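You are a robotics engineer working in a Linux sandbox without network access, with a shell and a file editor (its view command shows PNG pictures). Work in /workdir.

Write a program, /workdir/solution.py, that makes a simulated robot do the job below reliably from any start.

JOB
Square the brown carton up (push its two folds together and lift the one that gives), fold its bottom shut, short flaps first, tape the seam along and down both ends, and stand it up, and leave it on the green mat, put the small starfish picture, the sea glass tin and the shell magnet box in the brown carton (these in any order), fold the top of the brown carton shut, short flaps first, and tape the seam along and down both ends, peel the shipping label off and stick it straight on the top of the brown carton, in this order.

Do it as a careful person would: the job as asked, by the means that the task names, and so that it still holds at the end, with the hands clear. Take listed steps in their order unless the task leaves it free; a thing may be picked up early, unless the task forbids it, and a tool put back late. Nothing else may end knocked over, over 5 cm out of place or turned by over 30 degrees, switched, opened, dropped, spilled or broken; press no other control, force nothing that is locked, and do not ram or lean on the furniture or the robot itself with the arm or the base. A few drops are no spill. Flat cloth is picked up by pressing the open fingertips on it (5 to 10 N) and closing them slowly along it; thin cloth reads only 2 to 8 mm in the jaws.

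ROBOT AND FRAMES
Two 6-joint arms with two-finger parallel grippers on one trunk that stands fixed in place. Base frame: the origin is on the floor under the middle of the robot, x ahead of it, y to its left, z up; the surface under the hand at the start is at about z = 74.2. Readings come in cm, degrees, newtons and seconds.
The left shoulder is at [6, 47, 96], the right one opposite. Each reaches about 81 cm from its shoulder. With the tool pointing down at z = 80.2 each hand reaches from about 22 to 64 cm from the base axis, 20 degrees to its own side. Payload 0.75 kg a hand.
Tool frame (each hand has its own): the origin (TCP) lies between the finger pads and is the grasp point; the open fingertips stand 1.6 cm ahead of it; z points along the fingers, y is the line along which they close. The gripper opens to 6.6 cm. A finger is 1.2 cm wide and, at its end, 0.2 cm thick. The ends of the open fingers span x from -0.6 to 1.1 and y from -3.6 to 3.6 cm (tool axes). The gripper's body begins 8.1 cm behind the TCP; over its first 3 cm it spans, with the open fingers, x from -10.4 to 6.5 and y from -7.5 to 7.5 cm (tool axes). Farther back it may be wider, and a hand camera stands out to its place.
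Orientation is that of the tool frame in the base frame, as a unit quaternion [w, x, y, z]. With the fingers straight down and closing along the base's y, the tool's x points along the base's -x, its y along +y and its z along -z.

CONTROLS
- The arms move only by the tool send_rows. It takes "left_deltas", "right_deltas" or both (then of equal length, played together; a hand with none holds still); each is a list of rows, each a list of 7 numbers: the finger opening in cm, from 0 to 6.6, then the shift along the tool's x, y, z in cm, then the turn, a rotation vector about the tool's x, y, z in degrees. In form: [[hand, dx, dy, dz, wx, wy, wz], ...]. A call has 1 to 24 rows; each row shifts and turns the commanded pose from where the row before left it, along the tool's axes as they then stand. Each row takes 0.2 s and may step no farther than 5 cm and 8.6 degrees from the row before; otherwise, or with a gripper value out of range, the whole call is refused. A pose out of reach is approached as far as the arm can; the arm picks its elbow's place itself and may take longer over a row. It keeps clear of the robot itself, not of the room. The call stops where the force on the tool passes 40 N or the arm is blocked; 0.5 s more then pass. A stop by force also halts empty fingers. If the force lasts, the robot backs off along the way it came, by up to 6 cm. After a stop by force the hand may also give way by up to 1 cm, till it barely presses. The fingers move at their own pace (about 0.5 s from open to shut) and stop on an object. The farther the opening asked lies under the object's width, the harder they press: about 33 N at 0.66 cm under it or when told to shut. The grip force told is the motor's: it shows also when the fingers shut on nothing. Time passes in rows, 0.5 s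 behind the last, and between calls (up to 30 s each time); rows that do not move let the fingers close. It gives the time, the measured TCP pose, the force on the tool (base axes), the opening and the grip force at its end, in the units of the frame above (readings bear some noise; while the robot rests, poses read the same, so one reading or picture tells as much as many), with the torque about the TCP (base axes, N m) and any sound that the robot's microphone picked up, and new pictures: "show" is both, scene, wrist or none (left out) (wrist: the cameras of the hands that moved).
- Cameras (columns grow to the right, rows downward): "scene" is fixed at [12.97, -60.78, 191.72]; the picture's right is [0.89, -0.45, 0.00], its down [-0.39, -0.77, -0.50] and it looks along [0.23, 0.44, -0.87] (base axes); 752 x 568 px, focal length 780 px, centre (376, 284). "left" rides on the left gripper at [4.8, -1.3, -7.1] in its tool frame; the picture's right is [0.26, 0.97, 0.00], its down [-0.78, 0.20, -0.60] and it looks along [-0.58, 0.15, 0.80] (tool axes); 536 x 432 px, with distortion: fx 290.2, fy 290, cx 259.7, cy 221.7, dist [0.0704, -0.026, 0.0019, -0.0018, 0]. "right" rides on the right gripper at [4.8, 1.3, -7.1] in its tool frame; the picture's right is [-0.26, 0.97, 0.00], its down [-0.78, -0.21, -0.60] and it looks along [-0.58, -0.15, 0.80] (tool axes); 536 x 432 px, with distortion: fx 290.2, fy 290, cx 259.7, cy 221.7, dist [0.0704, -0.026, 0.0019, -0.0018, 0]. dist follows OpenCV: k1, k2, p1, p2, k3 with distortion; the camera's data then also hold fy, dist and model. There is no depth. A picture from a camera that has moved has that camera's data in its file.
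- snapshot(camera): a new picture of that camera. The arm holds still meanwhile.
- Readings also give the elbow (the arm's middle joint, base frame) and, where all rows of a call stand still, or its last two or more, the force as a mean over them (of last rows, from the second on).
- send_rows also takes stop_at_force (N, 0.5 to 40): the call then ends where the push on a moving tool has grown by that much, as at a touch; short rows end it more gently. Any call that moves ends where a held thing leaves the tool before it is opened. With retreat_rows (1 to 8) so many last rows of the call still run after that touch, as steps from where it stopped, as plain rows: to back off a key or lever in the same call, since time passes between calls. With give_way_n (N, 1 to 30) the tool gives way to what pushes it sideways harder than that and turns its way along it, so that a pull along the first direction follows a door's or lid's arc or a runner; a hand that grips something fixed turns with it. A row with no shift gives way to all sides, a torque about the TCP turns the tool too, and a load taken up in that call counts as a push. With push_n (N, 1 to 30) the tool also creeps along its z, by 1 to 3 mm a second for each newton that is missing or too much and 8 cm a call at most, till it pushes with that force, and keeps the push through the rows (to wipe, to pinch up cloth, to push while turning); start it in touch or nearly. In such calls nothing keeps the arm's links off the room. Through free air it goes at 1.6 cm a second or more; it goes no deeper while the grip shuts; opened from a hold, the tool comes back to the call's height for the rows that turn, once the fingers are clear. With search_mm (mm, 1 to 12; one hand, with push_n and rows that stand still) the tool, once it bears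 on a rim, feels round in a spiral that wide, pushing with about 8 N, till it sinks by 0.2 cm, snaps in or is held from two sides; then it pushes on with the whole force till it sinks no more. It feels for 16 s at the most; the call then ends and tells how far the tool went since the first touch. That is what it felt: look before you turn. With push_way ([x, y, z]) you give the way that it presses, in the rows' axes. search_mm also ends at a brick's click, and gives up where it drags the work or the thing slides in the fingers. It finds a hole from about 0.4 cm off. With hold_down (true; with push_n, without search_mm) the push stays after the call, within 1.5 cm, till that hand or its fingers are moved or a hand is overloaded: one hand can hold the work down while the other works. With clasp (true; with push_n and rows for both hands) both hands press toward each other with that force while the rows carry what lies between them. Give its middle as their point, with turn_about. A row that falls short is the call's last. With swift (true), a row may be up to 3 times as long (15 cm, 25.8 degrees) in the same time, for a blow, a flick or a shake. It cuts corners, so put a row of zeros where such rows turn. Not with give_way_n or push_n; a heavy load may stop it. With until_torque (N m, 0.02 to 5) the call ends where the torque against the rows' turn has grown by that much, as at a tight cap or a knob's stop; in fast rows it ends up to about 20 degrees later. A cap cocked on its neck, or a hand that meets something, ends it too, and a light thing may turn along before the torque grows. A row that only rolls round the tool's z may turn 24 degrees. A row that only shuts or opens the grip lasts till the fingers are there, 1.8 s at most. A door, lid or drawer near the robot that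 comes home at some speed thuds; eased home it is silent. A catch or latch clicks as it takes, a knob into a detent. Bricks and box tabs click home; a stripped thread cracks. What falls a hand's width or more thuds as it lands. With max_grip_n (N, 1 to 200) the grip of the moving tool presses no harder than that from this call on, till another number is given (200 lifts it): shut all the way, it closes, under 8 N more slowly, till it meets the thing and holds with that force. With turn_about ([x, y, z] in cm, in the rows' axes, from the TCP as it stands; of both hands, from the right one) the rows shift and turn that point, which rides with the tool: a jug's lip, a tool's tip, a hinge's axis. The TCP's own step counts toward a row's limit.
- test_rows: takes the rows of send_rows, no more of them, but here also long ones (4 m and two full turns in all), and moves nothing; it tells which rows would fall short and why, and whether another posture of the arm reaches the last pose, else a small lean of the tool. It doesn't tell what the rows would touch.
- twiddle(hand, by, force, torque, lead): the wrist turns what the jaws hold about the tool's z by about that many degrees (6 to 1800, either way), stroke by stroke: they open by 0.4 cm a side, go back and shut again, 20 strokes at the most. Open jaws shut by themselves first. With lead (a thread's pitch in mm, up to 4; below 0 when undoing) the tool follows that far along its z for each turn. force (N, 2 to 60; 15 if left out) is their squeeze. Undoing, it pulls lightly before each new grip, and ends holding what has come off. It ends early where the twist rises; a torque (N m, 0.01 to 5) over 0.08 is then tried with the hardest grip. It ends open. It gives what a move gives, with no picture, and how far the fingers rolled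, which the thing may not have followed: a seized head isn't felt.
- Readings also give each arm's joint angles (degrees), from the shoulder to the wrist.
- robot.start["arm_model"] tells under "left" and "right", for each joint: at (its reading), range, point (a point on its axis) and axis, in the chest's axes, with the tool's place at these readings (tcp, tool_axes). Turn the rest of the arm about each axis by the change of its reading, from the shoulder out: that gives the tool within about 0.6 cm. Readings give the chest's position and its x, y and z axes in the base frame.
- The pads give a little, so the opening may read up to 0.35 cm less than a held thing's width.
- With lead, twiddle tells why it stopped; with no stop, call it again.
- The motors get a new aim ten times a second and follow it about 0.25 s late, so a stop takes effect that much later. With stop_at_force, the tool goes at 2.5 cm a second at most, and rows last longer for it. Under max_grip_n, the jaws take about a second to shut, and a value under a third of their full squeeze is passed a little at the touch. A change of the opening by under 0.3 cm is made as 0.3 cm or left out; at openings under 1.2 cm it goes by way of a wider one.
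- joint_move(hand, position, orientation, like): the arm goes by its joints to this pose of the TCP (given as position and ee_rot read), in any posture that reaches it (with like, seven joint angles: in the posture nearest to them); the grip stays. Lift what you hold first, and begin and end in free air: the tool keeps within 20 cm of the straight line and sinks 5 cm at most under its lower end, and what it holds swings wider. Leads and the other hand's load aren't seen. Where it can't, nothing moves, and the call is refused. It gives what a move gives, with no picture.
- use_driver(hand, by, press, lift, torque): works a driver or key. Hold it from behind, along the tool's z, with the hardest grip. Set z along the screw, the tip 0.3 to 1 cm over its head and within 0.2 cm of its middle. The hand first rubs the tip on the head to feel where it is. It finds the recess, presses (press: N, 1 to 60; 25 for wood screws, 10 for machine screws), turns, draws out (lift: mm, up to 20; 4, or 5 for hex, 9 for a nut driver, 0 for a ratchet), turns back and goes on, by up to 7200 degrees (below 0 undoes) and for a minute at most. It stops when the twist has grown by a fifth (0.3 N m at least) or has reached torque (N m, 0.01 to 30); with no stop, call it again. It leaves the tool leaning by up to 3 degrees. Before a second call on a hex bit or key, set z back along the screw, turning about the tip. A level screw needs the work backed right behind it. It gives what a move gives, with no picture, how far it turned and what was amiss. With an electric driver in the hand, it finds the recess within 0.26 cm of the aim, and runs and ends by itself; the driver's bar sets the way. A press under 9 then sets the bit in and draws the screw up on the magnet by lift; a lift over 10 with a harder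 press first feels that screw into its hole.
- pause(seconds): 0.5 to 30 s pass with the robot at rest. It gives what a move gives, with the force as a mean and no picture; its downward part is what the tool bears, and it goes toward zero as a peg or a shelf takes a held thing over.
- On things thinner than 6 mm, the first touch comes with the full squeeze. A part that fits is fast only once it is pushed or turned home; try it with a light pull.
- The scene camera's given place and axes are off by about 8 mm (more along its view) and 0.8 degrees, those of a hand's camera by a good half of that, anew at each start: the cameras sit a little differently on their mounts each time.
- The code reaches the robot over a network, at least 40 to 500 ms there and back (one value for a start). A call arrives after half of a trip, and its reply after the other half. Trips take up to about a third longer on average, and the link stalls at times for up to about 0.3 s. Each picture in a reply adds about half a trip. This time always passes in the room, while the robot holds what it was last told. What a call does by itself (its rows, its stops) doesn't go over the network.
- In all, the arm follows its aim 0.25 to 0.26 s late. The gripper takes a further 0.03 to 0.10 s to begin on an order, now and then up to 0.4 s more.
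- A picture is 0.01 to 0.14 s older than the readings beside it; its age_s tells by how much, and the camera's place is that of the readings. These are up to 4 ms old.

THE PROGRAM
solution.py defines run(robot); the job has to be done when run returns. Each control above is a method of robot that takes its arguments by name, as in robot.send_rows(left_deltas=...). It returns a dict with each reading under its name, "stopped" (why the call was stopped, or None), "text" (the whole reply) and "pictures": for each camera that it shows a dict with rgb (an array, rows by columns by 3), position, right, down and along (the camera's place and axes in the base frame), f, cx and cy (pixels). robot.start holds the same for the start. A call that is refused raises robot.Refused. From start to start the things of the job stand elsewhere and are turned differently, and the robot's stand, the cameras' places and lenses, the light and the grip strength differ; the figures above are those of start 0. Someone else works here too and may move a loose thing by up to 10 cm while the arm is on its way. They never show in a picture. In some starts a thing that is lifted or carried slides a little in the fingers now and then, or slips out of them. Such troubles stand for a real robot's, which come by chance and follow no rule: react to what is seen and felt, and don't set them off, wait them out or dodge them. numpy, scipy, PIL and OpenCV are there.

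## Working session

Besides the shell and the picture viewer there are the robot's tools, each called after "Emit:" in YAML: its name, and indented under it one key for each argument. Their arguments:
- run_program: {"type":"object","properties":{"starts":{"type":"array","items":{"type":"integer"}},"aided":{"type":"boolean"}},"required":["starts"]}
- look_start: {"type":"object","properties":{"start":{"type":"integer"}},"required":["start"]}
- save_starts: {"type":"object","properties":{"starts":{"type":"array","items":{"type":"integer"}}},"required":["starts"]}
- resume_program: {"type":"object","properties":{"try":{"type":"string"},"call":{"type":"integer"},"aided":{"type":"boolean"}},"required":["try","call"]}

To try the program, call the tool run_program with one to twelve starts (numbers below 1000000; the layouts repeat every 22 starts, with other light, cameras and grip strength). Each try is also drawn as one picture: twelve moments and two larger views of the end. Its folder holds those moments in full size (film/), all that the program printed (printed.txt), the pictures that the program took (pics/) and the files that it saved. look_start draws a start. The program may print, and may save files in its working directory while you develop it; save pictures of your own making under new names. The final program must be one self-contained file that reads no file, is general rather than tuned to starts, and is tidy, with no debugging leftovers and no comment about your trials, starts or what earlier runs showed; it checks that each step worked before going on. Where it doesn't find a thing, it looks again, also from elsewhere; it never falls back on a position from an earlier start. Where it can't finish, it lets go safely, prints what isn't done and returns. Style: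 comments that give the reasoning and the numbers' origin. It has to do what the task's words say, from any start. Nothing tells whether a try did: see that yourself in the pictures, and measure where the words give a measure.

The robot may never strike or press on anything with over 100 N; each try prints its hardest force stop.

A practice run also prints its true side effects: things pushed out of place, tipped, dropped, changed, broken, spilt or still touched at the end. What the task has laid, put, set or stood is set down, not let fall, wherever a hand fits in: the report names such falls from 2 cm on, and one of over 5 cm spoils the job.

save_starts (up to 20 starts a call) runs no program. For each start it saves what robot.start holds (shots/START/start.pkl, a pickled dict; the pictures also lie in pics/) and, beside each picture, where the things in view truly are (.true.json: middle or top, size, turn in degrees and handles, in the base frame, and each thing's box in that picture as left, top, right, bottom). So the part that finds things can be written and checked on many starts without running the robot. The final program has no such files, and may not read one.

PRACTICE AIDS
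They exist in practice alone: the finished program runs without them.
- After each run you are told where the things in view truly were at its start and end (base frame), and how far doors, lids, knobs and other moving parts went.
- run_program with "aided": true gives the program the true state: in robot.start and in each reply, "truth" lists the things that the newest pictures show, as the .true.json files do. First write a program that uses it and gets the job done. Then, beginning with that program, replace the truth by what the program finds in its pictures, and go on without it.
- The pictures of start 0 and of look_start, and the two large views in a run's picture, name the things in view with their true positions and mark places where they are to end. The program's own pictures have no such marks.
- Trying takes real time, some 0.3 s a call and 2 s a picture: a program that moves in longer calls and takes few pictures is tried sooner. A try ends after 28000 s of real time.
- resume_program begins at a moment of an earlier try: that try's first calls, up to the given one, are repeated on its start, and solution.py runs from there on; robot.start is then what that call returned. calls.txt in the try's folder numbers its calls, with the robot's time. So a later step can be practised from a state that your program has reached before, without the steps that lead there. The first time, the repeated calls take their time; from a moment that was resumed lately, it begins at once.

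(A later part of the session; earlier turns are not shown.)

```bash
cd /workdir; cat src/c_view.py src/d_things.py src/e_calib.py
```

```text
# ----------------------------------------------------------------------------
# Pictures: colour maps, and the fit of a painted model to them.
# ----------------------------------------------------------------------------
TABLE_TOP = np.array([(x, y, TABLE) for x in (23, 59) for y in (-58, 58)])  # the part that is in plain view
USUAL_RATIOS = np.array([(-0.04, -0.03), (0.18, -0.32), (-0.42, -0.18)])  # of table, carton and mat: see tones()


def ramp(value, low, high):
    return np.clip((value - low) / (high - low), 0, 1)


def tones(log):
    """Log colour as brightness, at half weight because shadows change it, and two ratios that they do not."""
    return log.mean(-1) / 2, log[..., 0] - log[..., 1], log[..., 2] - log[..., 1]


class View:
    """A picture, straightened to that of a pinhole camera, and the camera's pose."""

    def __init__(self, picture, cast=(0, 0)):
        f = picture["f"]
        self.K = np.array([[f, 0, picture["cx"]], [0, picture.get("fy", f), picture["cy"]], [0, 0, 1]])
        self.rgb = cv2.undistort(np.ascontiguousarray(picture["rgb"]), self.K, vec(*picture.get("dist", [0] * 5)))
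        self.pose = pose(picture["position"], axes(picture["along"], x=vec(*picture["right"])))
        self.clear = cv2.erode(np.float32(self.rgb.max(2) > 0), np.ones((7, 7)), borderValue=0)
        log = np.log(cv2.GaussianBlur(self.rgb.astype(np.float32), (0, 0), 0.7) + 8)
        self.shade, self.redness, self.blueness = _, red, blue = tones(log - np.float32((cast[0], 0, cast[1])))
        self.card = ramp(red - blue, 0.2, 0.4)  # carton 0.5, tape 1.0, table and paper under 0.2
        self.paper = 1 - self.card
        self.orange = ramp(red - blue, 0.7, 0.9)
        self.blue = ramp(blue - red, 0.3, 0.5) * ramp(blue, 0.1, 0.18)  # the gun's hub and handle
        green = ramp(-red - blue, 0.2, 0.45) * ramp(-blue, 0.02, 0.07)
        self.green = cv2.morphologyEx(green, cv2.MORPH_CLOSE, np.ones((5, 5)))  # across the mat's grid lines
        self.mat = np.maximum(self.green, self.card / 2)  # under the carton there may or may not be mat

    def cast(self):
        """The camera's colour cast: by how much the two ratios are off, on what is lit but not dazzling."""
        usable = (self.paint([(TABLE_TOP, 1)]) > 0) & (self.shade > 2.15) & (self.rgb.max(2) < 250)
        off = np.dstack([self.redness, self.blueness])[usable][:, None] - USUAL_RATIOS
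        return np.median(off[np.arange(len(off)), norm(off, axis=2).argmin(1)], 0) if len(off) > 2000 else (0, 0)

    def hide(self, shapes):
        """Leave out what these parts of the robot may cover, except where it has a thing's colour."""
        coloured = np.maximum.reduce([self.card, self.green, self.blue]) > 0.5
        self.clear *= (self.paint([(corners, 1) for corners in shapes]) == 0) | coloured

    def pixels(self, points):
        c = place(inv(self.pose), points) @ self.K.T
        return c[..., :2] / np.maximum(c[..., 2:], 0.1)

    def at_level(self, pixels, z):
        pixels = np.asarray(pixels, float)
        rays = np.concatenate([pixels, np.ones_like(pixels[..., :1])], -1) @ (self.pose[:3, :3] @ inv(self.K)).T
        return self.pose[:3, 3] + rays * (z - self.pose[2, 3]) / np.minimum(rays[..., 2:], -1e-3)

    def sample(self, image, points, border=cv2.BORDER_CONSTANT):
        uv = self.pixels(points).astype(np.float32).reshape(-1, points.shape[-2], 2)
        out = cv2.remap(image, uv[..., 0], uv[..., 1], cv2.INTER_LINEAR, borderMode=border)
        return out.reshape(points.shape[:-1] + image.shape[2:])

    def outline(self, corners):
        """The convex outline in pixels of a set of corners, without what lies behind the camera."""
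        depth = (corners - self.pose[:3, 3]) @ self.pose[:3, 2] - 3
        if depth.min() < 0:
            i, k = np.nonzero((depth[:, None] > 0) & (depth < 0))
            cuts = corners[i] + (corners[k] - corners[i]) * (depth[i] / (depth[i] - depth[k]))[:, None]
            corners = np.vstack([corners[depth > 0], cuts])
        return cv2.convexHull(self.pixels(corners).astype(np.float32))[:, 0] if len(corners) else np.zeros((1, 2))

    def paint(self, parts, corner=(0, 0), size=None, scale=1.0):
        """The number of the last of the parts, (corners, number), that covers each pixel of a window."""
        image = np.zeros(size or self.clear.shape, np.uint8)
        for corners, number in parts:
            points = (self.outline(corners) + 0.5 - corner) * scale - 0.5
            cv2.fillPoly(image, [np.round(points * 16).astype(np.int32)], number, shift=4)
        return image

    def search(self, kind, centre, reach, turns, cell, hidden=False):
        """Correlate a thing's pattern with the picture seen from above: the best (x, y, turn) and its score."""
        image, (pattern, corner) = np.dstack([getattr(self, name) for name in kind.maps]), kind.pattern(cell)
        shown = (self.clear > 0) & np.logical_not(hidden)
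        bare = shown & (self.card < 0.5) & (self.paint([(TABLE_TOP, 1)]) > 0)
        table = np.median(image[bare if bare.sum() > 2000 else shown], 0)
        image = np.where(shown[..., None], image, table).astype(np.float32)
        if kind.maps[0] == "shade":  # shadows, and the dark beyond the table's edge, would outweigh a pale thing
            image[..., 0] = np.maximum(image[..., 0], table[0] + pattern[..., 0].min() - 0.1)
        spare, best = int(reach / cell), (None, -np.inf)
        xs, ys = (corner[k] + cell * np.arange(-spare, pattern.shape[1 - k] + spare) for k in (0, 1))
        spots = np.stack(np.meshgrid(xs, ys, [kind.level]), -1)[:, :, 0]
        for turn in turns:
            M = level_pose(*centre[:2], turn)
            seen = cv2.GaussianBlur(self.sample(image, place(M, spots), cv2.BORDER_REPLICATE), (0, 0), 0.2 / cell)
            gain = cv2.matchTemplate(seen, pattern, cv2.TM_CCOEFF) / ((pattern - pattern.mean((0, 1))) ** 2).sum()
            likeness = cv2.matchTemplate(seen, pattern, cv2.TM_CCOEFF_NORMED) ** 2 + 1e-6
            score = 2 * gain * likeness / (likeness + gain ** 2)  # 1 only for the same pattern at the same contrast
            row, column = np.unravel_index(score.argmax(), score.shape)
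            if score.max() > best[1]:
                best = vec(*place(M, cell * vec(column - spare, row - spare, 0))[:2], turn), score.max()
        return best

    def find(self, kind, centre, reach, hidden):
        """The likeliest pose of a thing within reach of centre, and its score: 0 if it is not fully in the picture."""
        rough, _ = self.search(kind, centre, reach, kind.turns, 0.4, hidden)
        fine, score = self.search(kind, rough, 1.2, rough[2] + np.arange(-7, 7.1, 1), 0.1, hidden)
        corners = np.vstack([corners for corners, _ in kind.at(level_pose(*fine))])
        return level_pose(*fine), score * (self.sample(self.clear, corners[None]).mean() > 0.7)

    def match(self, maps, parts_of, start, spread, levels=(8, 4, 2, 1)):
        """Fit the numbers of a model, known to about spread, so that its parts 1, 2... cover maps 1, 2...

        Gauss-Newton on blurred pictures, from coarse to fine.  Returns the numbers and the share of
        the model's visible area that agrees with the picture.
        """
        p, spread, shape = vec(*start), vec(*spread), np.array(self.clear.shape[::-1])

        def corners(p):
            return np.clip(self.pixels(np.vstack([c for c, _ in parts_of(p)])), -shape, 2 * shape)

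        for level in levels:
            at = corners(p)
            low = np.clip(at.min(0) - 5 * level - 3, 0, shape - 8).astype(int)
            size = np.maximum((np.minimum(at.max(0) + 5 * level + 3, shape) - low) // level, 1).astype(int)
            window = np.s_[low[1]:low[1] + size[1] * level, low[0]:low[0] + size[0] * level]

            def shrink(image):
                return cv2.GaussianBlur(cv2.resize(image, tuple(size), interpolation=cv2.INTER_AREA), (0, 0), 1)

            def painted(p):
                image = self.paint(parts_of(p), low, (3 * size[1], 3 * size[0]), 3 / level)
                return np.array([shrink(np.float32(image == k + 1)) for k in range(len(maps))])

            care = shrink(self.clear[window])
            seen = np.array([shrink((m * self.clear)[window]) for m in maps]) / np.maximum(care, 0.05)
            nudges = [d / 100 for d in np.diag(spread)]
            nudges = [d * min(100, level / max(norm(corners(p + d) - at, axis=1).mean(), 1e-6)) / 2 for d in nudges]
            for _ in range(8):
                model = painted(p)
                slopes = np.array([((painted(p + d) - painted(p - d)) * care).ravel() / (2 * d.sum()) for d in nudges])
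                weight = 0.5 * level ** 2  # at full size this trusts each 15 px of outline to 0.7 px
                step = np.linalg.solve(weight * slopes @ slopes.T + np.diag(spread ** -2),
                                       weight * slopes @ ((seen - model) * care).ravel() + (start - p) / spread ** 2)
                p = p + step
                if (np.abs(step) < 0.2 * np.sum(nudges, 0)).all():
                    break
        self.misfit = float((np.abs(seen - model) * care).sum() * level ** 2)
        return p, float((np.minimum(seen, model) * care).sum() / max((model * care).sum(), 20))


# ----------------------------------------------------------------------------
# The things of the job, as measured in pictures of them.
# ----------------------------------------------------------------------------
MAT = 74.2  # height of the mat's top
HALF_LONG, HALF_SHORT, HALF_WALL, FLAP, CARD = 11.0, 7.5, 4.8, 7.45, 0.35


def slab(xs, ys, zs):
    return np.array([(x, y, z) for x in xs for y in ys for z in np.atleast_1d(zs)], float)


def drum(x, y, radius, zs):
    return np.array([(x + radius * cos(a), y + radius * sin(a), z) for a in range(0, 360, 15) for z in np.atleast_1d(zs)])


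def box(xs, ys, top, M=np.eye(4)):
    """An obstacle that stands on the table: its pose and half sizes."""
    low, high = vec(xs[0], ys[0], TABLE), vec(xs[1], ys[1], top)
    return M @ pose((low + high) / 2), (high - low) / 2


class Kind:
    """A thing's looks: convex parts, each with the values that it has in the named maps of a View.

    Its frame lies on the floor, so z is the height that a part has while the thing is on the table.
    Without maps the values are colours, for a light in which the table in the thing's shadow reads 136.
    """

    def __init__(self, name, level, parts, boxes=(), maps=None, turns=range(0, 360, 10)):
        self.name, self.level, self.parts, self.boxes, self.turns = name, level, parts, boxes, turns
        self.maps = maps or ("shade", "redness", "blueness")
        self.values = [v if maps else tones(np.log(vec(*v) / 136)) for _, v in parts]

    def at(self, M):
        return [(place(M, corners), int(np.argmax(v)) + 1) for corners, v in self.parts]

    def pattern(self, cell):
        """The thing from above with a rim of table round it, and the place of the first pixel."""
        corners = np.vstack([c[:, :2] for c, _ in self.parts])
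        low, size = corners.min(0) - 0.8, np.round((np.ptp(corners, axis=0) + 1.6) / cell).astype(int) + 1
        image = np.zeros((4 * size[1], 4 * size[0], len(self.maps)), np.float32)
        for (c, _), value in zip(self.parts, self.values):
            outline = cv2.convexHull(np.float32((c[:, :2] - low) / cell * 4 + 1.5))
            cv2.fillPoly(image, [np.round(outline * 16).astype(np.int32)], [float(v) for v in value], shift=4)
        return cv2.GaussianBlur(cv2.resize(image, tuple(size), interpolation=cv2.INTER_AREA), (0, 0), 0.2 / cell), low


WHITE = (205, 200, 198)
GREEN_MAT = Kind("green mat", MAT, [(slab((-15, 15), (-22, 22), MAT), [1])], maps=["mat"], turns=range(-30, 31, 3))
FLAT_CARTON = Kind("carton", 75, [(slab((-18.7, 18.7), (-12.3, 12.3), 75), [1])], maps=["card"], turns=range(-180, 0, 3))
TIN = Kind("sea glass tin", 77.6, [(drum(0, 0, 2.7, 77.6), WHITE), (drum(0, 0, 2.4, 77.6), (95, 160, 170))],
           [box((-2.7, 2.7), (-2.7, 2.7), 77.6)], turns=[0])
MAGNETS = Kind("shell magnet box", 77.2,
               [(slab((-4, 4), (-2.5, 2.5), 77.2), WHITE), (slab((-4, 4), (-2.5, -1), 77.2), (135, 165, 171)),
                (slab((-3.3, 3.3), (0.5, 1.3), 77.2), (150, 148, 148))], [box((-4, 4), (-2.5, 2.5), 77.2)])
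PICTURE = Kind("starfish picture", 76.6,  # sky, sea, surf, sand, the starfish and a piece of glass
               [(slab((-5, 5), ys, 76.6), colour) for ys, colour in (((1.2, 2.6), (185, 198, 205)), (
                   (-0.7, 1.2), (140, 178, 190)), ((-1.8, -0.7), WHITE), ((-2.6, -1.8), (220, 200, 170)))]
               + [(place(level_pose(2.3, 0.1, a), slab((0, 2), (-0.5, 0.5), 76.6)), (205, 175, 140)) for a in range(10, 360, 72)]
               + [(drum(-2.8, -0.7, 0.9, 76.6), (135, 188, 165))],
               [box((-5, 5), (-2.6, 2.6), 77.2)])
# x runs from the handle to the roll; the roll's axis is upright while the gun lies on the table.
GUN = Kind("tape gun", 79, [(slab((-15.35, -2.2), (-2.7, -0.7), (75.8, 77.9)), (1, 0)),
                            (drum(3.9, 0.8, 5.4, (74.6, 79.4)), (0, 1)), (drum(3.9, 0.8, 3.7, 79.6), (1, 0))],
           [box((-15.5, 0), (-3, -0.4), 78.2), box((6, 15.5), (-6.5, 2), 80)]
           + [box((-5.4, 5.4), (-2.7, 2.7), 80, level_pose(3.9, 0.8, a)) for a in (0, 60, 120)], maps=["blue", "orange"])
# The label on its feeder; its end with the bar code stands free from x = -5.7 to -2.2.
LABEL = Kind("shipping label", 81.5,
             [(slab((-2.2, 8), (-5.7, 5.7), 81.5), (65, 65, 78)), (slab((-5.7, 5.7), (-3.8, 3.8), 81.5), WHITE),
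              (slab((-4.4, -2.3), (-2.9, 2.9), 81.5), (135, 133, 131)), (slab((-0.8, 0.3), (-3.1, 3.1), 81.5), (190, 150, 145))],
             [box((-2.4, 8.6), (-6, 6), 81.6), box((-5.7, 0), (-3.8, 3.8), 81.6)])
ITEMS = (PICTURE, MAGNETS, TIN)


class Carton:
    """The carton's state.  Its frame has x along the long walls and z toward the flaps that are worked on.

    It lies on a long wall (flat at skew 2, square at 90), or stands on its top flaps, or on its bottom.
    flaps are the angles of the short (-x, +x) and the long flaps (-y, +y): 0 is straight, 90 is shut.
    """

    def __init__(self, stance, x, y, turn, skew=90, flaps=(0, 0, 0, 0)):
        self.stance, self.x, self.y, self.turn, self.skew, self.flaps = stance, x, y, turn, skew, tuple(flaps)

    def but(self, **changes):
        return Carton(**{**vars(self), **changes})

    def changed(self, p):
        """With x, y, turn, skew and perhaps the flaps changed by these amounts."""
        flaps = np.add(self.flaps, p[4:]) if len(p) > 4 else self.flaps
        return Carton(self.stance, self.x + p[0], self.y + p[1], self.turn + p[2], self.skew + p[3], flaps)

    def off(self, other):
        """How far it is from another place, in cm; 4 degrees of turn move its ends by about 1 cm."""
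        return max(norm((self.x - other.x, self.y - other.y)), abs(self.turn - other.turn) / 4)

    def squared(self, skew):
        """Opened to this skew while its lower wall stays where it is."""
        return self.changed((*self.frame[:2, 0] * HALF_SHORT * (cos(skew) - cos(self.skew)), 0, skew - self.skew))

    @property
    def frame(self):
        if self.stance == "lying":
            return level_pose(self.x, self.y, self.turn, MAT + CARD + HALF_SHORT * sin(self.skew)) @ pose(R=rot(X, 90))
        foot = FLAP + 0.15 if self.stance == "on flaps" else CARD / 2
        return level_pose(self.x, self.y, self.turn, MAT + foot + HALF_WALL)

    @property
    def rim(self):
        return self.frame @ pose(Z * HALF_WALL)

    @property
    def top(self):
        """On the shut flaps."""
        return self.frame @ pose(Z * (HALF_WALL + CARD / 2))

    def parts(self):
        across, frame, parts = vec(cos(self.skew), sin(self.skew), 0), self.frame, []
        sides = [(s * HALF_LONG * X, across * HALF_SHORT, s * np.cross(across, Z)) for s in (-1, 1)]
        sides += [(s * HALF_SHORT * across, X * HALF_LONG, s * Y) for s in (-1, 1)]
        for (middle, along, out), angle in zip(sides, self.flaps):
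            spans = [(middle - Z * HALF_WALL, Z * 2 * HALF_WALL, out)]
            spans += [(middle + Z * HALF_WALL, (Z * cos(angle) - out * sin(angle)) * FLAP, out * cos(angle) + Z * sin(angle))]
            spans += [(middle - Z * HALF_WALL, -out * FLAP, -Z) if self.stance == "on bottom" else
                      (middle - Z * HALF_WALL, -Z * FLAP, out)]
            for foot, span, face in spans:
                corners = foot + out * CARD / 2 + (SIGNS + (0, 1, 0)) @ np.array([along, span / 2, face * CARD / 2])
                parts.append((place(frame, corners), 2))
        return parts

    def bounds(self):
        corners = place(inv(self.frame), np.vstack([c for c, _ in self.parts()]))
        low, high = corners.min(0), corners.max(0)
        return self.frame @ pose((low + high) / 2), (high - low) / 2

    def boxes(self):
        """The carton as obstacles; flaps that are spread count by themselves, as a hand may go under them."""
        boxes = [self.but(flaps=np.maximum(self.flaps, 0)).bounds()]
        for angle, (corners, _) in zip(self.flaps, self.parts()[1::3]):
            edges = (corners[[4, 2, 1]] - corners[0]).T / 2
            if angle < -10:
                boxes.append((pose(corners.mean(0), edges / norm(edges, axis=0)), norm(edges, axis=0)))
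        return boxes


# ----------------------------------------------------------------------------
# Calibration.  The hands lie degrees off their readings because the joints'
# zeros are off.  The mat's 2 cm grid shows where a hand's camera truly is, so a
# few pictures of it give those errors, and with them the hands' places to 1 mm.
# ----------------------------------------------------------------------------
ARM_DOUBT = vec(1, 0.5, 0.5, 2.5, 1.8, 2.5, 0.6, 0.3, 0.25, 0.3, 0.3, 0.35, 0.35, 0.7, 0.4, 0.4)  # for Arm.adjust
MAT_DOUBT = vec(2, 2, 1)


def read_grid(view, mat, carton):
    """Rays to the grid's lines, the axis across each line and its place on that axis; None if unclear."""
    shade = cv2.GaussianBlur(np.log(view.rgb[..., 0].astype(np.float32) + 8), (0, 0), 0.8)
    green = cv2.morphologyEx(np.float32(view.green > 0.5), cv2.MORPH_CLOSE, np.ones((9, 9)))
    slope = cv2.Sobel(shade, -1, 1, 0) + 1j * cv2.Sobel(shade, -1, 0, 1)
    real, imaginary, total = (cv2.GaussianBlur(np.float32(a), (0, 0), 2)
                              for a in ((slope ** 2).real, (slope ** 2).imag, abs(slope) ** 2))
    on_line = (cv2.morphologyEx(shade, cv2.MORPH_TOPHAT, np.ones((7, 7))) > 0.2) & (np.hypot(real, imaginary) > 0.8 * total)
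    row, column = np.nonzero(on_line & (cv2.erode(green, np.ones((7, 7))) > 0))
    if len(row) < 500:
        return None
    some = np.linspace(0, len(row) - 1, 1500).astype(int)
    row, column, each = row[some], column[some], np.arange(len(some))
    angle = np.arctan2(imaginary[row, column], real[row, column]) / 2
    rays = np.column_stack([column, row, np.ones(len(row))]) @ inv(view.K).T
    normals = np.cross(rays, np.column_stack([-np.sin(angle), np.cos(angle), 0 * angle]))
    normals /= norm(normals, axis=1)[:, None]

    # The lines' directions give the camera's turn, their spacing its height and their phase its place in a cell.
    top = shifted(mat, MAT * Z)
    guess = inv(top) @ view.pose
    R = guess[:3, :3]
    for scale in (0.1, 0.03):
        across = 1 - np.abs(normals @ R.T)[:, :2].argmin(1)
        R = rot_exp(solve(lambda w: (normals @ (rot_exp(w) @ R).T)[each, 1 - across], np.zeros(3), scale)) @ R
    down = rays @ R.T
    offsets, heights = down[each, across] / -down[:, 2], guess[2, 3] + np.arange(-2.5, 2.5, 0.04)
    waves = np.array([[np.exp(1j * np.pi * h * offsets[across == k]).sum() for k in (0, 1)] for h in heights])
    best = np.abs(waves).sum(1).argmax()
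    first = vec(*(guess[:2, 3] + wrap(-np.angle(waves[best]) / np.pi - guess[:2, 3], 2)), heights[best], 0, 0, 0)

    def camera(p):
        return pose(p[:3], rot_exp(p[3:]) @ R)

    def misses(p):
        at, pixel = on_grid(camera(p), rays, across)
        return wrap(at, 2) / pixel

    fit = solve(misses, first, 1.5, 15)
    good = np.abs(misses(fit)) < 2.5
    if good.mean() < 0.8 or min((across[good] == k).sum() for k in (0, 1)) < 150:
        return None

    # Which cell it is, the edges of mat and carton tell.
    parts, wrong = GREEN_MAT.at(mat) + carton.parts(), {}
    for cell in [(dx, dy, 0) for dx in range(-6, 7, 2) for dy in range(-6, 7, 2)]:
        view.pose = top @ pose(cell) @ camera(fit)
        model = view.paint(parts)
        wrong[cell] = ((((model == 1) != (green > 0)) | (model == 2) & (view.card < 0.5)) * view.clear).sum()
    cell, second = sorted(wrong, key=wrong.get)[:2]
    if wrong[second] < wrong[cell] + 1200:
        return None
    at, _ = on_grid(pose(cell) @ camera(fit), rays, across)
    return rays[good][::4], across[good][::4], 2 * np.round(at[good][::4] / 2)


def on_grid(camera, rays, across):
    """Where rays meet the mat, on the given axes, and the size of a pixel there."""
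    down = rays @ camera[:3, :3].T
    far = -camera[2, 3] / down[:, 2]
    return camera[across, 3] + far * down[np.arange(len(rays)), across], far / 290


def calibrate(arms, sightings, mat):
    """Adjust the arms to sightings, (arm, motors, *read_grid()); returns the mat's pose and those that fit."""
    def apply(p):
        for arm, errors in zip(arms, p[3:].reshape(2, -1)):
            arm.adjust(errors * ARM_DOUBT)
        x, y, turn = p[:3] * MAT_DOUBT
        return mat @ level_pose(x, y, turn)

    def misses(p, sightings):
        to_mat, out = inv(shifted(apply(p), MAT * Z)), []
        for arm, motors, rays, across, lines in sightings:
            at, pixel = on_grid(to_mat @ arm.fk(motors + arm.zero) @ arm.mount, rays, across)
            out.append((at - lines) / pixel)
        return out

    def fit(sightings):
        # A picture's pixels share their errors, so each counts as uncertain by 4 px.
        p = solve(lambda p: np.concatenate([*misses(p, sightings), 4 * p]) / 4, np.zeros(35), 5, 5)
        return p @ p + 10 * max(np.abs(m).mean() for m in misses(p, sightings)) ** 2, p, sightings

    # A sound sighting adds under 10 to the fit's strain, one whose cell is miscounted 30 or more.
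    strain, p, sightings = fit(sightings)
    while len(sightings) > 1:
        eased = min((fit(sightings[:k] + sightings[k + 1:]) for k in range(len(sightings))), key=lambda f: f[0])
        if eased[0] > strain - 15:
            break
        strain, p, sightings = eased
    return apply(p), sightings
```

```bash
cd /workdir; cat src/f_sight.py src/g_square.py
```

```text
# ----------------------------------------------------------------------------
# Looking: where the mat, the carton and the loose things are.
# ----------------------------------------------------------------------------
# What the arms keep off without looking: all that lies low on the table, and the leaflet,
# a tent 27 cm high whose front leans back by 20 degrees, from 4 cm or more behind the mat.
LOW_THINGS = (pose((55, 0, TABLE)), vec(38, 70, 6))
LEAFLET = (pose((61.5, -11, TABLE), rot(Y, 20)) @ pose((12, 0, 14)), vec(12, 31, 14))
SURE = 0.62  # a thing's score: shadows and other things come to 0.56, the thing itself mostly to over 0.7
GRID = slab(range(-14, 15, 2), range(-20, 21, 2), MAT)


class Sight(Mover):
    def __init__(self, robot):
        super().__init__(robot)
        self.scene = self.scene_as_told = View(robot.start["pictures"]["scene"]).pose
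        self.casts = {name: View(picture).cast() for name, picture in robot.start["pictures"].items()}
        self.mat = self.carton = None
        self.places = {}  # {kind: pose} of what lies on the table
        self.sightings = []  # of the mat's grid
        self.rng = np.random.default_rng(0)
        self.clutter = False  # scene pixels that have the carton's colour but are not the carton

    def things(self, but=None):
        leaflet = shifted(LEAFLET[0], X * (0 if self.mat is None else max(0, self.mat[0, 3] - 42.5))), LEAFLET[1]
        return [leaflet] + [(M @ B, half) for kind, M in self.places.items() if kind is not but for B, half in kind.boxes]

    def obstacles(self):
        return [LOW_THINGS] + self.things() + (self.carton.boxes() if self.carton else [])

    def look(self, arm=None):
        """A picture from a hand's camera, or else from the scene camera."""
        name = arm.name if arm else "scene"
        self.take(self.robot.pause(seconds=0.5))
        view = View(self.robot.snapshot(camera=name)["pictures"][name], self.casts[name])
        if arm:
            view.pose = arm.read @ arm.mount
            view.hide(arm.shape()[:2] + self.other(arm).shape())
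        else:
            view.pose = self.scene
            view.hide(self.left.shape() + self.right.shape())
            view.clear *= np.logical_not(self.clutter & (view.card > 0.2))
        return view

    def rests(self, arm):
        """An arm's resting postures; those that hide over 30 % of the work from the scene camera come last."""
        view, work = View(self.robot.start["pictures"]["scene"]), slab(range(24, 63, 2), range(-30, 31, 2), TABLE)

        def hidden(q):
            return view.sample(view.paint([(corners, 1) for corners in arm.shape(q)]), work[None]).mean()

        return sorted(RESTS, key=lambda q: max(hidden(q), 0.3))

    def find_mat(self):
        """The mat and the flat carton, as the scene camera tells them before it is calibrated."""
        for choice in range(len(RESTS)):
            for arm in self.arms:
                arm.rest = self.rests(arm)[choice]
                self.park(arm)
            view = self.look()
            mat, _ = view.search(GREEN_MAT, (45, 0), 25, GREEN_MAT.turns, 0.5)
            flat, _ = view.search(FLAT_CARTON, mat, 18, FLAT_CARTON.turns, 0.5)

            def parts(p):
                return GREEN_MAT.at(level_pose(*p[:3])) + Carton("lying", *p[3:], skew=2).parts()

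            fit, agreement = view.match([view.green, view.card], parts, (*mat, *flat), (2, 2, 4) * 2)
            if agreement > 0.8:
                self.mat, self.carton = level_pose(*fit[:3]), Carton("lying", *fit[3:], skew=2)
                carton = cv2.dilate(view.paint(self.carton.parts()), np.ones((13, 13))) > 0
                self.clutter = cv2.dilate(np.uint8((view.card > 0.2) & ~carton), np.ones((3, 3))) > 0
                return
        raise Trouble("the mat with the flat carton was not found")

    def grid_views(self, arm):
        """Joint angles from which the hand's camera sees much of the grid, each unlike those before."""
        rng, boxes, (M, half), views = self.rng, self.obstacles(), self.carton.bounds(), []
        spots = place(self.mat, GRID)
        spots = spots[(np.abs(place(inv(M), spots)) > half + 0.5).any(1)]
        for _ in range(1500):
            way = rot_exp((*rng.normal(size=2) * 22, 0)) @ -Z
            R = axes(way, x=rng.normal(size=3)) @ rot(X, -12)  # the fingers hide the lower part of the picture
            camera = pose(rng.choice(spots) - way * rng.uniform(22, 32), R)
            Q, margin = arm.follow(arm.ik(camera @ inv(arm.mount))[0][rng.integers(2)], [camera @ inv(arm.mount)])
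            if margin > 8 and way[2] < -0.75 and arm.clearance(Q, boxes, self.other(arm))[0] > 3:
                x, y, z = place(inv(camera), spots).T
                rays = spots + np.linspace(0, 1, 25)[:, None, None] * (camera[:3, 3] - spots)
                hidden = (np.abs(place(inv(M), rays)) < half).all(2).any(0)
                views.append((Q[0], ((abs(x) < 0.8 * z) & (abs(y + 0.3 * z) < 0.4 * z) & ~hidden).sum()))
        taken = [motors + arm.zero for a, motors, *_ in self.sightings if a is arm]
        for _ in range(min(10, len(views))):
            q, _ = max(views, key=lambda v: v[1] * min([norm(v[0] - t) for t in taken] + [130]))
            taken.append(q)
            yield q

    def calibrate_arms(self, wanted):
        """Take pictures of the grid till each hand has about so many that agree."""
        def missing(arm):
            return wanted - sum(sighting[0] is arm for sighting in self.sightings)

        for _ in range(3):
            for arm in filter(missing, self.arms):
                for q in self.grid_views(arm):
                    self.travel(arm, q, grip=6.6)
                    grid = read_grid(self.look(arm), self.mat, self.carton)
                    self.sightings += [(arm, arm.motors, *grid)] if grid else []
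                    if not missing(arm):
                        break
                self.park(arm)
            if self.sightings:
                zeros = [arm.zero for arm in self.arms]
                self.mat, self.sightings = calibrate(self.arms, self.sightings, self.mat)
                for arm, zero in zip(self.arms, zeros):
                    arm.q = arm.q + arm.zero - zero
            if max(map(missing, self.arms)) <= 1:
                return
        if max(map(missing, self.arms)) > wanted - 3:
            raise Trouble("the mat's grid could not be read")

    def calibrate(self, wanted):
        """The arms by the grid, and then the scene camera by the mat's outline."""
        self.calibrate_arms(wanted)
        self.scene = self.scene_as_told
        view, carton = self.look(), self.carton

        def camera(p):
            return self.scene @ pose(p[:3], rot_exp(p[3:6]))

        def parts(p):  # moving the things the other way is the same as moving the camera
            things = GREEN_MAT.at(self.mat) + carton.changed(p[6:]).parts()
            return [(place(self.scene @ inv(camera(p)), corners), number) for corners, number in things]

        fit, _ = view.match([view.green, view.card], parts, np.zeros(10), (0.8, 0.8, 1.2, 0.8, 0.8, 0.8, 3, 3, 5, 0.5))
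        self.scene, self.carton = camera(fit), carton.changed(fit[6:10])

    def find_carton(self, *guesses, skew=0.01, flaps=()):
        """Fit the carton to a scene picture, and tell by how many cm it had to be moved.

        It is in one of the guessed states; skew and flaps say how far those may be off the guess.
        """
        view, best = self.look(), None
        spread = (4, 4, 10, skew, *flaps)
        # Someone may have moved it by 10 cm: where the fit is poor, begin from places round about.
        for x, y in [(0, 0)] + [(8 * cos(a), 8 * sin(a)) for a in range(0, 360, 60)]:
            for guess in guesses or [self.carton]:
                def parts(p):
                    return GREEN_MAT.at(self.mat) + start.changed(p).parts()

                start = guess.changed((x, y, 0, 0))
                fit, agreement = view.match([view.green, view.card], parts, np.zeros(len(spread)), spread, (16, 8, 4, 2, 1))
                if best is None or view.misfit < best[0]:
                    best = view.misfit, agreement, start.changed(fit)
            if best[1] > 0.92:
                break
        if best[1] < 0.8:
            raise Trouble("the carton is not as it should be")
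        before, self.carton = self.carton, best[2]
        return self.carton.off(before)

    def look_from(self, arm, spot, far, tilts=(0, 15, 30, 45), sides=range(0, 360, 45)):
        """Look at a spot with a hand's camera, at the first of the tilts that the arm allows.  None if there is none."""
        options, boxes = [], self.obstacles()
        for tilt in tilts:
            for side in sides if tilt else [0]:
                way = pointing(rot(Z, side) @ X, tilt, Y)[:, 2]
                for turn in range(0, 360, 30):
                    M = pose(spot - far * way, axes(way, x=rot(Z, turn) @ X) @ rot(X, -15)) @ inv(arm.mount)
                    Q, margin = arm.posture([M])
                    if margin > 5 and arm.clearance(Q, boxes, self.other(arm))[0] > 2:
                        options.append(Q[0])
            if options:
                self.travel(arm, min(options, key=lambda q: np.abs((q - arm.q) * SWEEP).sum()), grip=6.6)
                return self.look(arm)
        return None

    def bare_mat(self, view):
        """The mat's pixels, as its edge could pass for a thing's."""
        mat = (view.paint(GREEN_MAT.at(self.mat)) > 0) & (view.green > 0.3)
        return cv2.dilate(np.uint8(mat), np.ones((7, 7))) > 0

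    def spot(self, view, kind, centre, reach):
        """The likeliest pose of a loose thing in a view, and its score."""
        M, score = view.find(kind, centre, reach, self.bare_mat(view))
        if kind is GUN and score:  # its parts lie at different heights, which the flat pattern ignores
            fit, _ = view.match([view.blue, view.orange], lambda p: GUN.at(M @ level_pose(*p)), (0, 0, 0), (1, 1, 4), (4, 2, 1))
            M = M @ level_pose(*fit)
        return M, score

    def survey(self, arm, kinds):
        """Find things on an arm's side of the table with its camera."""
        scores = dict.fromkeys(kinds, 0.5)  # in glaring light a thing may never score more than a little over that

        def spots():
            """Where they were last, where the scene camera sees something like them, and then all over."""
            yield from [self.places[kind][:2, 3] for kind in kinds if kind in self.places]
            self.park(arm)
            scene = self.look()
            for kind in kinds:
                if scores[kind] < SURE:
                    yield scene.search(kind, (50, 32 * arm.side), 25, kind.turns, 0.4, self.bare_mat(scene))[0][:2]
            yield from [(x, y * arm.side) for y in (38, 22, 50) for x in (42, 60, 30)]

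        for x, y in spots():
            view = self.look_from(arm, vec(x, y, TABLE + 3), 40)
            for kind in kinds if view else []:
                M, score = self.spot(view, kind, (x, y), 25)
                taken = any(norm((M - P)[:2, 3]) < 4 for other, P in self.places.items() if other is not kind)
                if score > max(scores[kind], SURE * taken):
                    self.places[kind], scores[kind] = M, score
            if min(scores.values()) > SURE:
                break
        for kind in kinds:
            if scores[kind] == 0.5:
                raise Trouble("the %s was not found" % kind.name)

    def is_still_there(self, arm, kind):
        """A last look from just over a thing, where too little of it shows to do more than check."""
        view, M = self.look(arm), self.places[kind]
        turns = [heading(M[:, 0]) + turn for turn in (-20, 0, 20)]
        (x, y, _), _ = view.search(kind, M[:2, 3], 10, turns, 0.2, self.bare_mat(view))
        return norm((x, y) - M[:2, 3]) < 1.2

    def reach_for(self, arm, kind, choose, grip):
        """Bring a hand over a loose thing and look again from there, as it may be moved meanwhile.

        choose gives the path for the thing's pose; its first pose has the thing in the hand's picture.
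        """
        for _ in range(5):
            before = self.places[kind]
            path = choose(before)
            self.approach({arm: path}, grip)
            M, score = self.spot(self.look(arm), kind, before[:2, 3], 12)
            M = pose(M[:3, 3], before[:3, :3]) if kind is TIN else M
            if score > 0.35 and steps_between(M, before, 1.5, 8) == 1:
                self.places[kind] = M
                return [M @ inv(before) @ P for P in path]
            if score > SURE:
                self.places[kind] = M
            else:
                self.survey(arm, [kind])
        raise Trouble("the %s could not be made out from close by" % kind.name)


# ----------------------------------------------------------------------------
# Squaring the carton up and standing it on its top flaps.
# ----------------------------------------------------------------------------
SPRUNG = 76  # the skew that the carton keeps by itself


class Squaring(Sight):
    def reach_for_carton(self, paths_for, grip, **loose):
        """Bring the hands to the paths for the carton; it may be moved meanwhile, so look again from there."""
        for _ in range(4):
            self.approach(paths_for(self.carton), grip)
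            moved = self.find_carton(**loose)
            paths = paths_for(self.carton)
            if moved < 1.7:
                self.approach({arm: path for arm, path in paths.items() if not arm.leads_into(path)}, grip)
                self.go({arm: path[0] for arm, path in paths.items()}, 1)
                return paths
        raise Trouble("the carton does not stay in its place")

    def squaring_paths(self, carton):
        """Fingertip poses, in a frame under the middle of the lower wall: the walls are 22 and 15 cm."""
        base = level_pose(carton.x, carton.y, carton.turn, MAT) @ pose(-X * HALF_SHORT * cos(carton.skew))

        def at(x, z, tilt):
            return base @ tip_at(vec(x, 0, z), pointing(X, tilt, -Y))

        def fold(angle, out=0.0):
            """The right fold swings round the lower wall's right edge, against the flank of the finger.

            That flank has to face the left fold: if it faced higher, the carton would ride up it.
            """
            aside, under = np.interp(angle, (2, 10, 45), (0.3, 0, 0.2)), np.interp(angle, (2, 10, 45), (0.57, 0.45, 1.2))
            return at(11 + aside + out + 15 * cos(angle), CARD - under + 15 * sin(angle), np.interp(angle, (10, 45), (-22, -5)))

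        first = carton.skew if carton.skew > 8 else 2
        # The left fingertip stays on the mat; its hand leans back before the left wall rises against it.
        left = [at(-13, 7, 30), at(-12.5, 1.5, 30), at(-12.3, 0, 30), at(-11.3, 0, 30)]
        right = [shifted(fold(first, 2), 6 * Z), shifted(fold(first, 1.5), Z), fold(first, 1.2), fold(first)]
        for angle in np.interp(range(7), (0, 1, 2, 6), (first + 8, first + 17, first + 27, 92)):
            left.append(at(-11.2, 0, np.interp(angle, (50, 92), (30, 45))))
            right.append(fold(angle))
        # Let go at 90 degrees it would fall flat again.  Folded on to 130 it springs back to about 76.
        for angle in (6, 12, 20, 28, 37, 45, 30, 15, 5, 0):
            left.append(at(11 - 21.9 * cos(angle), 0.4 + 21.9 * sin(angle), 45 + angle / 4))
            right.append(at(10.7, 14.3, -8 - angle / 2))
        left += [at(-12.5, 2, 45), at(-15, 8, 45)]
        right += [at(16, 14.3, -15), at(19, 20, -15)]
        return {self.left: left, self.right: right}

    def slide_carton(self, goal, within=1.2):
        """Slide the flat or shut carton under two fingertips, which grip it better than the mat does."""
        def paths_for(carton):
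            flat = carton.stance == "lying"
            top = level_pose(carton.x, carton.y, carton.turn, MAT + 0.9) if flat else shifted(carton.rim, CARD * Z)
            spots = ((-10, 0), (11, 0)) if flat else ((-7, 4.5), (7, -4.5))  # beside the tape
            return {arm: [arm.reaching(place(top, (*spot, z))) for z in (6, 2, 0)] for arm, spot in zip(self.arms, spots)}

        for force in (6, 9, 12):
            if self.carton.off(goal) < within:
                break
            paths = self.reach_for_carton(paths_for, 0)
            start, push = self.carton, {arm: -force * Z for arm in self.arms}
            way = [paths_for(start.changed(share * vec(goal.x - start.x, goal.y - start.y, goal.turn - start.turn, 0)))
                   for share in (0.25, 0.5, 0.75, 1)]
            self.go({arm: path[1:] for arm, path in paths.items()}, 1)
            self.press(push)
            self.go({arm: [paths[arm][2] for paths in way] for arm in self.arms}, 1, 2)
            self.let_up(*self.arms)
            self.go({arm: path[0] for arm, path in way[-1].items()})
            self.find_carton(goal)

    def squaring_place(self):
        """Where both hands have the most room: mostly aslant, with the right fold beside the gun's slim handle."""
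        def room(carton):
            paths = [(arm, path[1:18:2]) for arm, path in self.squaring_paths(carton).items()]
            paths.append((self.left, self.standing_path(carton.squared(SPRUNG))))
            return min(arm.room(path, self.things()) for arm, path in paths)

        places = [self.carton.but(x=x, y=y, turn=turn) for x, turn in ((37, -120), (38.5, -115), (41, -110))
                  for y in (-10, -8.5, -11.5, -7, -13)]
        return max(places, key=lambda carton: min(room(carton), 2))

    def table_height(self, arm):
        """Lower the fingertip till it touches.  The arm is so stiff that way that each step is worth 15 N."""
        for height in TABLE + np.arange(0.7, -0.9, -0.15):
            self.nudge(arm, (height - place(arm.aim, TIP)[2]) * Z, 0.3)
            if arm.force[2] > 6:  # friction alone reads up to 3 N
                break
        return place(arm.read, TIP)[2]

    def square_up(self):
        left, right = self.arms
        for force in (24, 27, 30):
            if self.carton.skew < 8:
                self.slide_carton(self.squaring_place())
            paths = self.reach_for_carton(self.squaring_paths, 0)
            along = self.carton.frame[:3, 0] * (force if self.carton.skew < 12 else 3)

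            def run(first, last, step, **options):
                self.go({arm: path[first:last + 1] for arm, path in paths.items()}, step, **options)

            run(1, 1, 1)
            self.settle(left, right)
            if self.carton.skew <= 8:  # a flat fold is so low that each millimetre counts
                high = min(self.table_height(right) - TABLE, 0.6)
                paths[right] = [shifted(M, high * Z) for M in paths[right]]
            run(2, 2, 0.4, push={left: -4 * Z})
            self.settle(right, within=0.1)
            run(3, 3, 0.4)
            # Nearly flat, the carton only starts to open under about 20 N; lifted without that it tips as a plank.
            self.press({left: along - 4 * Z, right: -along})
            run(4, 4, 0.4)
            run(5, 6, 0.7, push={left: along / 10 - 2 * Z, right: -along / 10})
            run(7, 10, 0.7, push={left: 0 * Z, right: 0 * Z})
            run(11, 22, 0.7)
            self.carton = self.carton.squared(SPRUNG)
            self.park(right, left)
            self.find_carton(self.carton, self.carton.squared(4), skew=20)
            if self.carton.skew > 60:
                return
        raise Trouble("the carton did not square up")

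    def taping_place(self, stance):
        """Across the right arm's line of reach, and so near that its shoulder bears the gun at the far end."""
        return Carton(stance, np.clip(self.mat[0, 3] - 3, 40, 42), -7, -47)

    def standing_path(self, carton):
        goal = self.taping_place("on flaps")
        at = vec(HALF_SHORT * cos(carton.skew) - 6.5, HALF_SHORT * sin(carton.skew) + CARD / 2, HALF_WALL + FLAP - 2)
        R = axes((sin(20), 0, -cos(20)), x=-X)  # this slant keeps the forearm's roll in range
        # The hand comes in sloping by 12 degrees, which keeps the wrist off the robot's platform.
        reach = [carton.frame @ pose(at + back * Z, rot(X, -12) @ R) for back in (5, 0)]
        # The carton hangs from the flap's crease and droops, so it is carried high until it is upright.
        return reach + [shifted(blend(carton.frame, goal.frame, share), lift * Z) @ pose(at, R) for share, lift in
                        ((0, 7), (0.2, 11), (0.4, 11), (0.6, 10), (0.8, 8), (1, 5), (1, 1.5), (1, -0.2))]

    def stand_on_top_flaps(self):
        """Take the upper bottom flap between the left fingers and swing the carton upright under it."""
        left = self.left
        for _ in range(4):
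            path = self.reach_for_carton(lambda carton: {left: self.standing_path(carton)}, 4, skew=5)[left]
            lying, upright = self.carton, self.taping_place("on flaps").but(skew=self.carton.skew)
            self.go({left: path[1]}, 1)
            self.settle(left)
            self.set_grip(0, left, max_grip_n=200)
            try:
                left.carry(0.12)
                self.go({left: path[2:-1]}, 2, 5)
                self.settle(left)
                self.go({left: path[-1]}, 0.5)
                left.carry()
                states = [upright]
            except Slipped:
                states = [lying, lying.but(x=upright.x, y=upright.y, turn=-85), upright, upright.but(turn=-85)]
            self.set_grip(4, left)
            self.go({left: left.aim @ pose(-7 * Z)})
            self.carton = states[0]
            self.park(left)
            self.find_carton(*states, skew=8)
            if self.carton.stance == "on flaps":
                return
        raise Trouble("the carton could not be stood on its top flaps")
```

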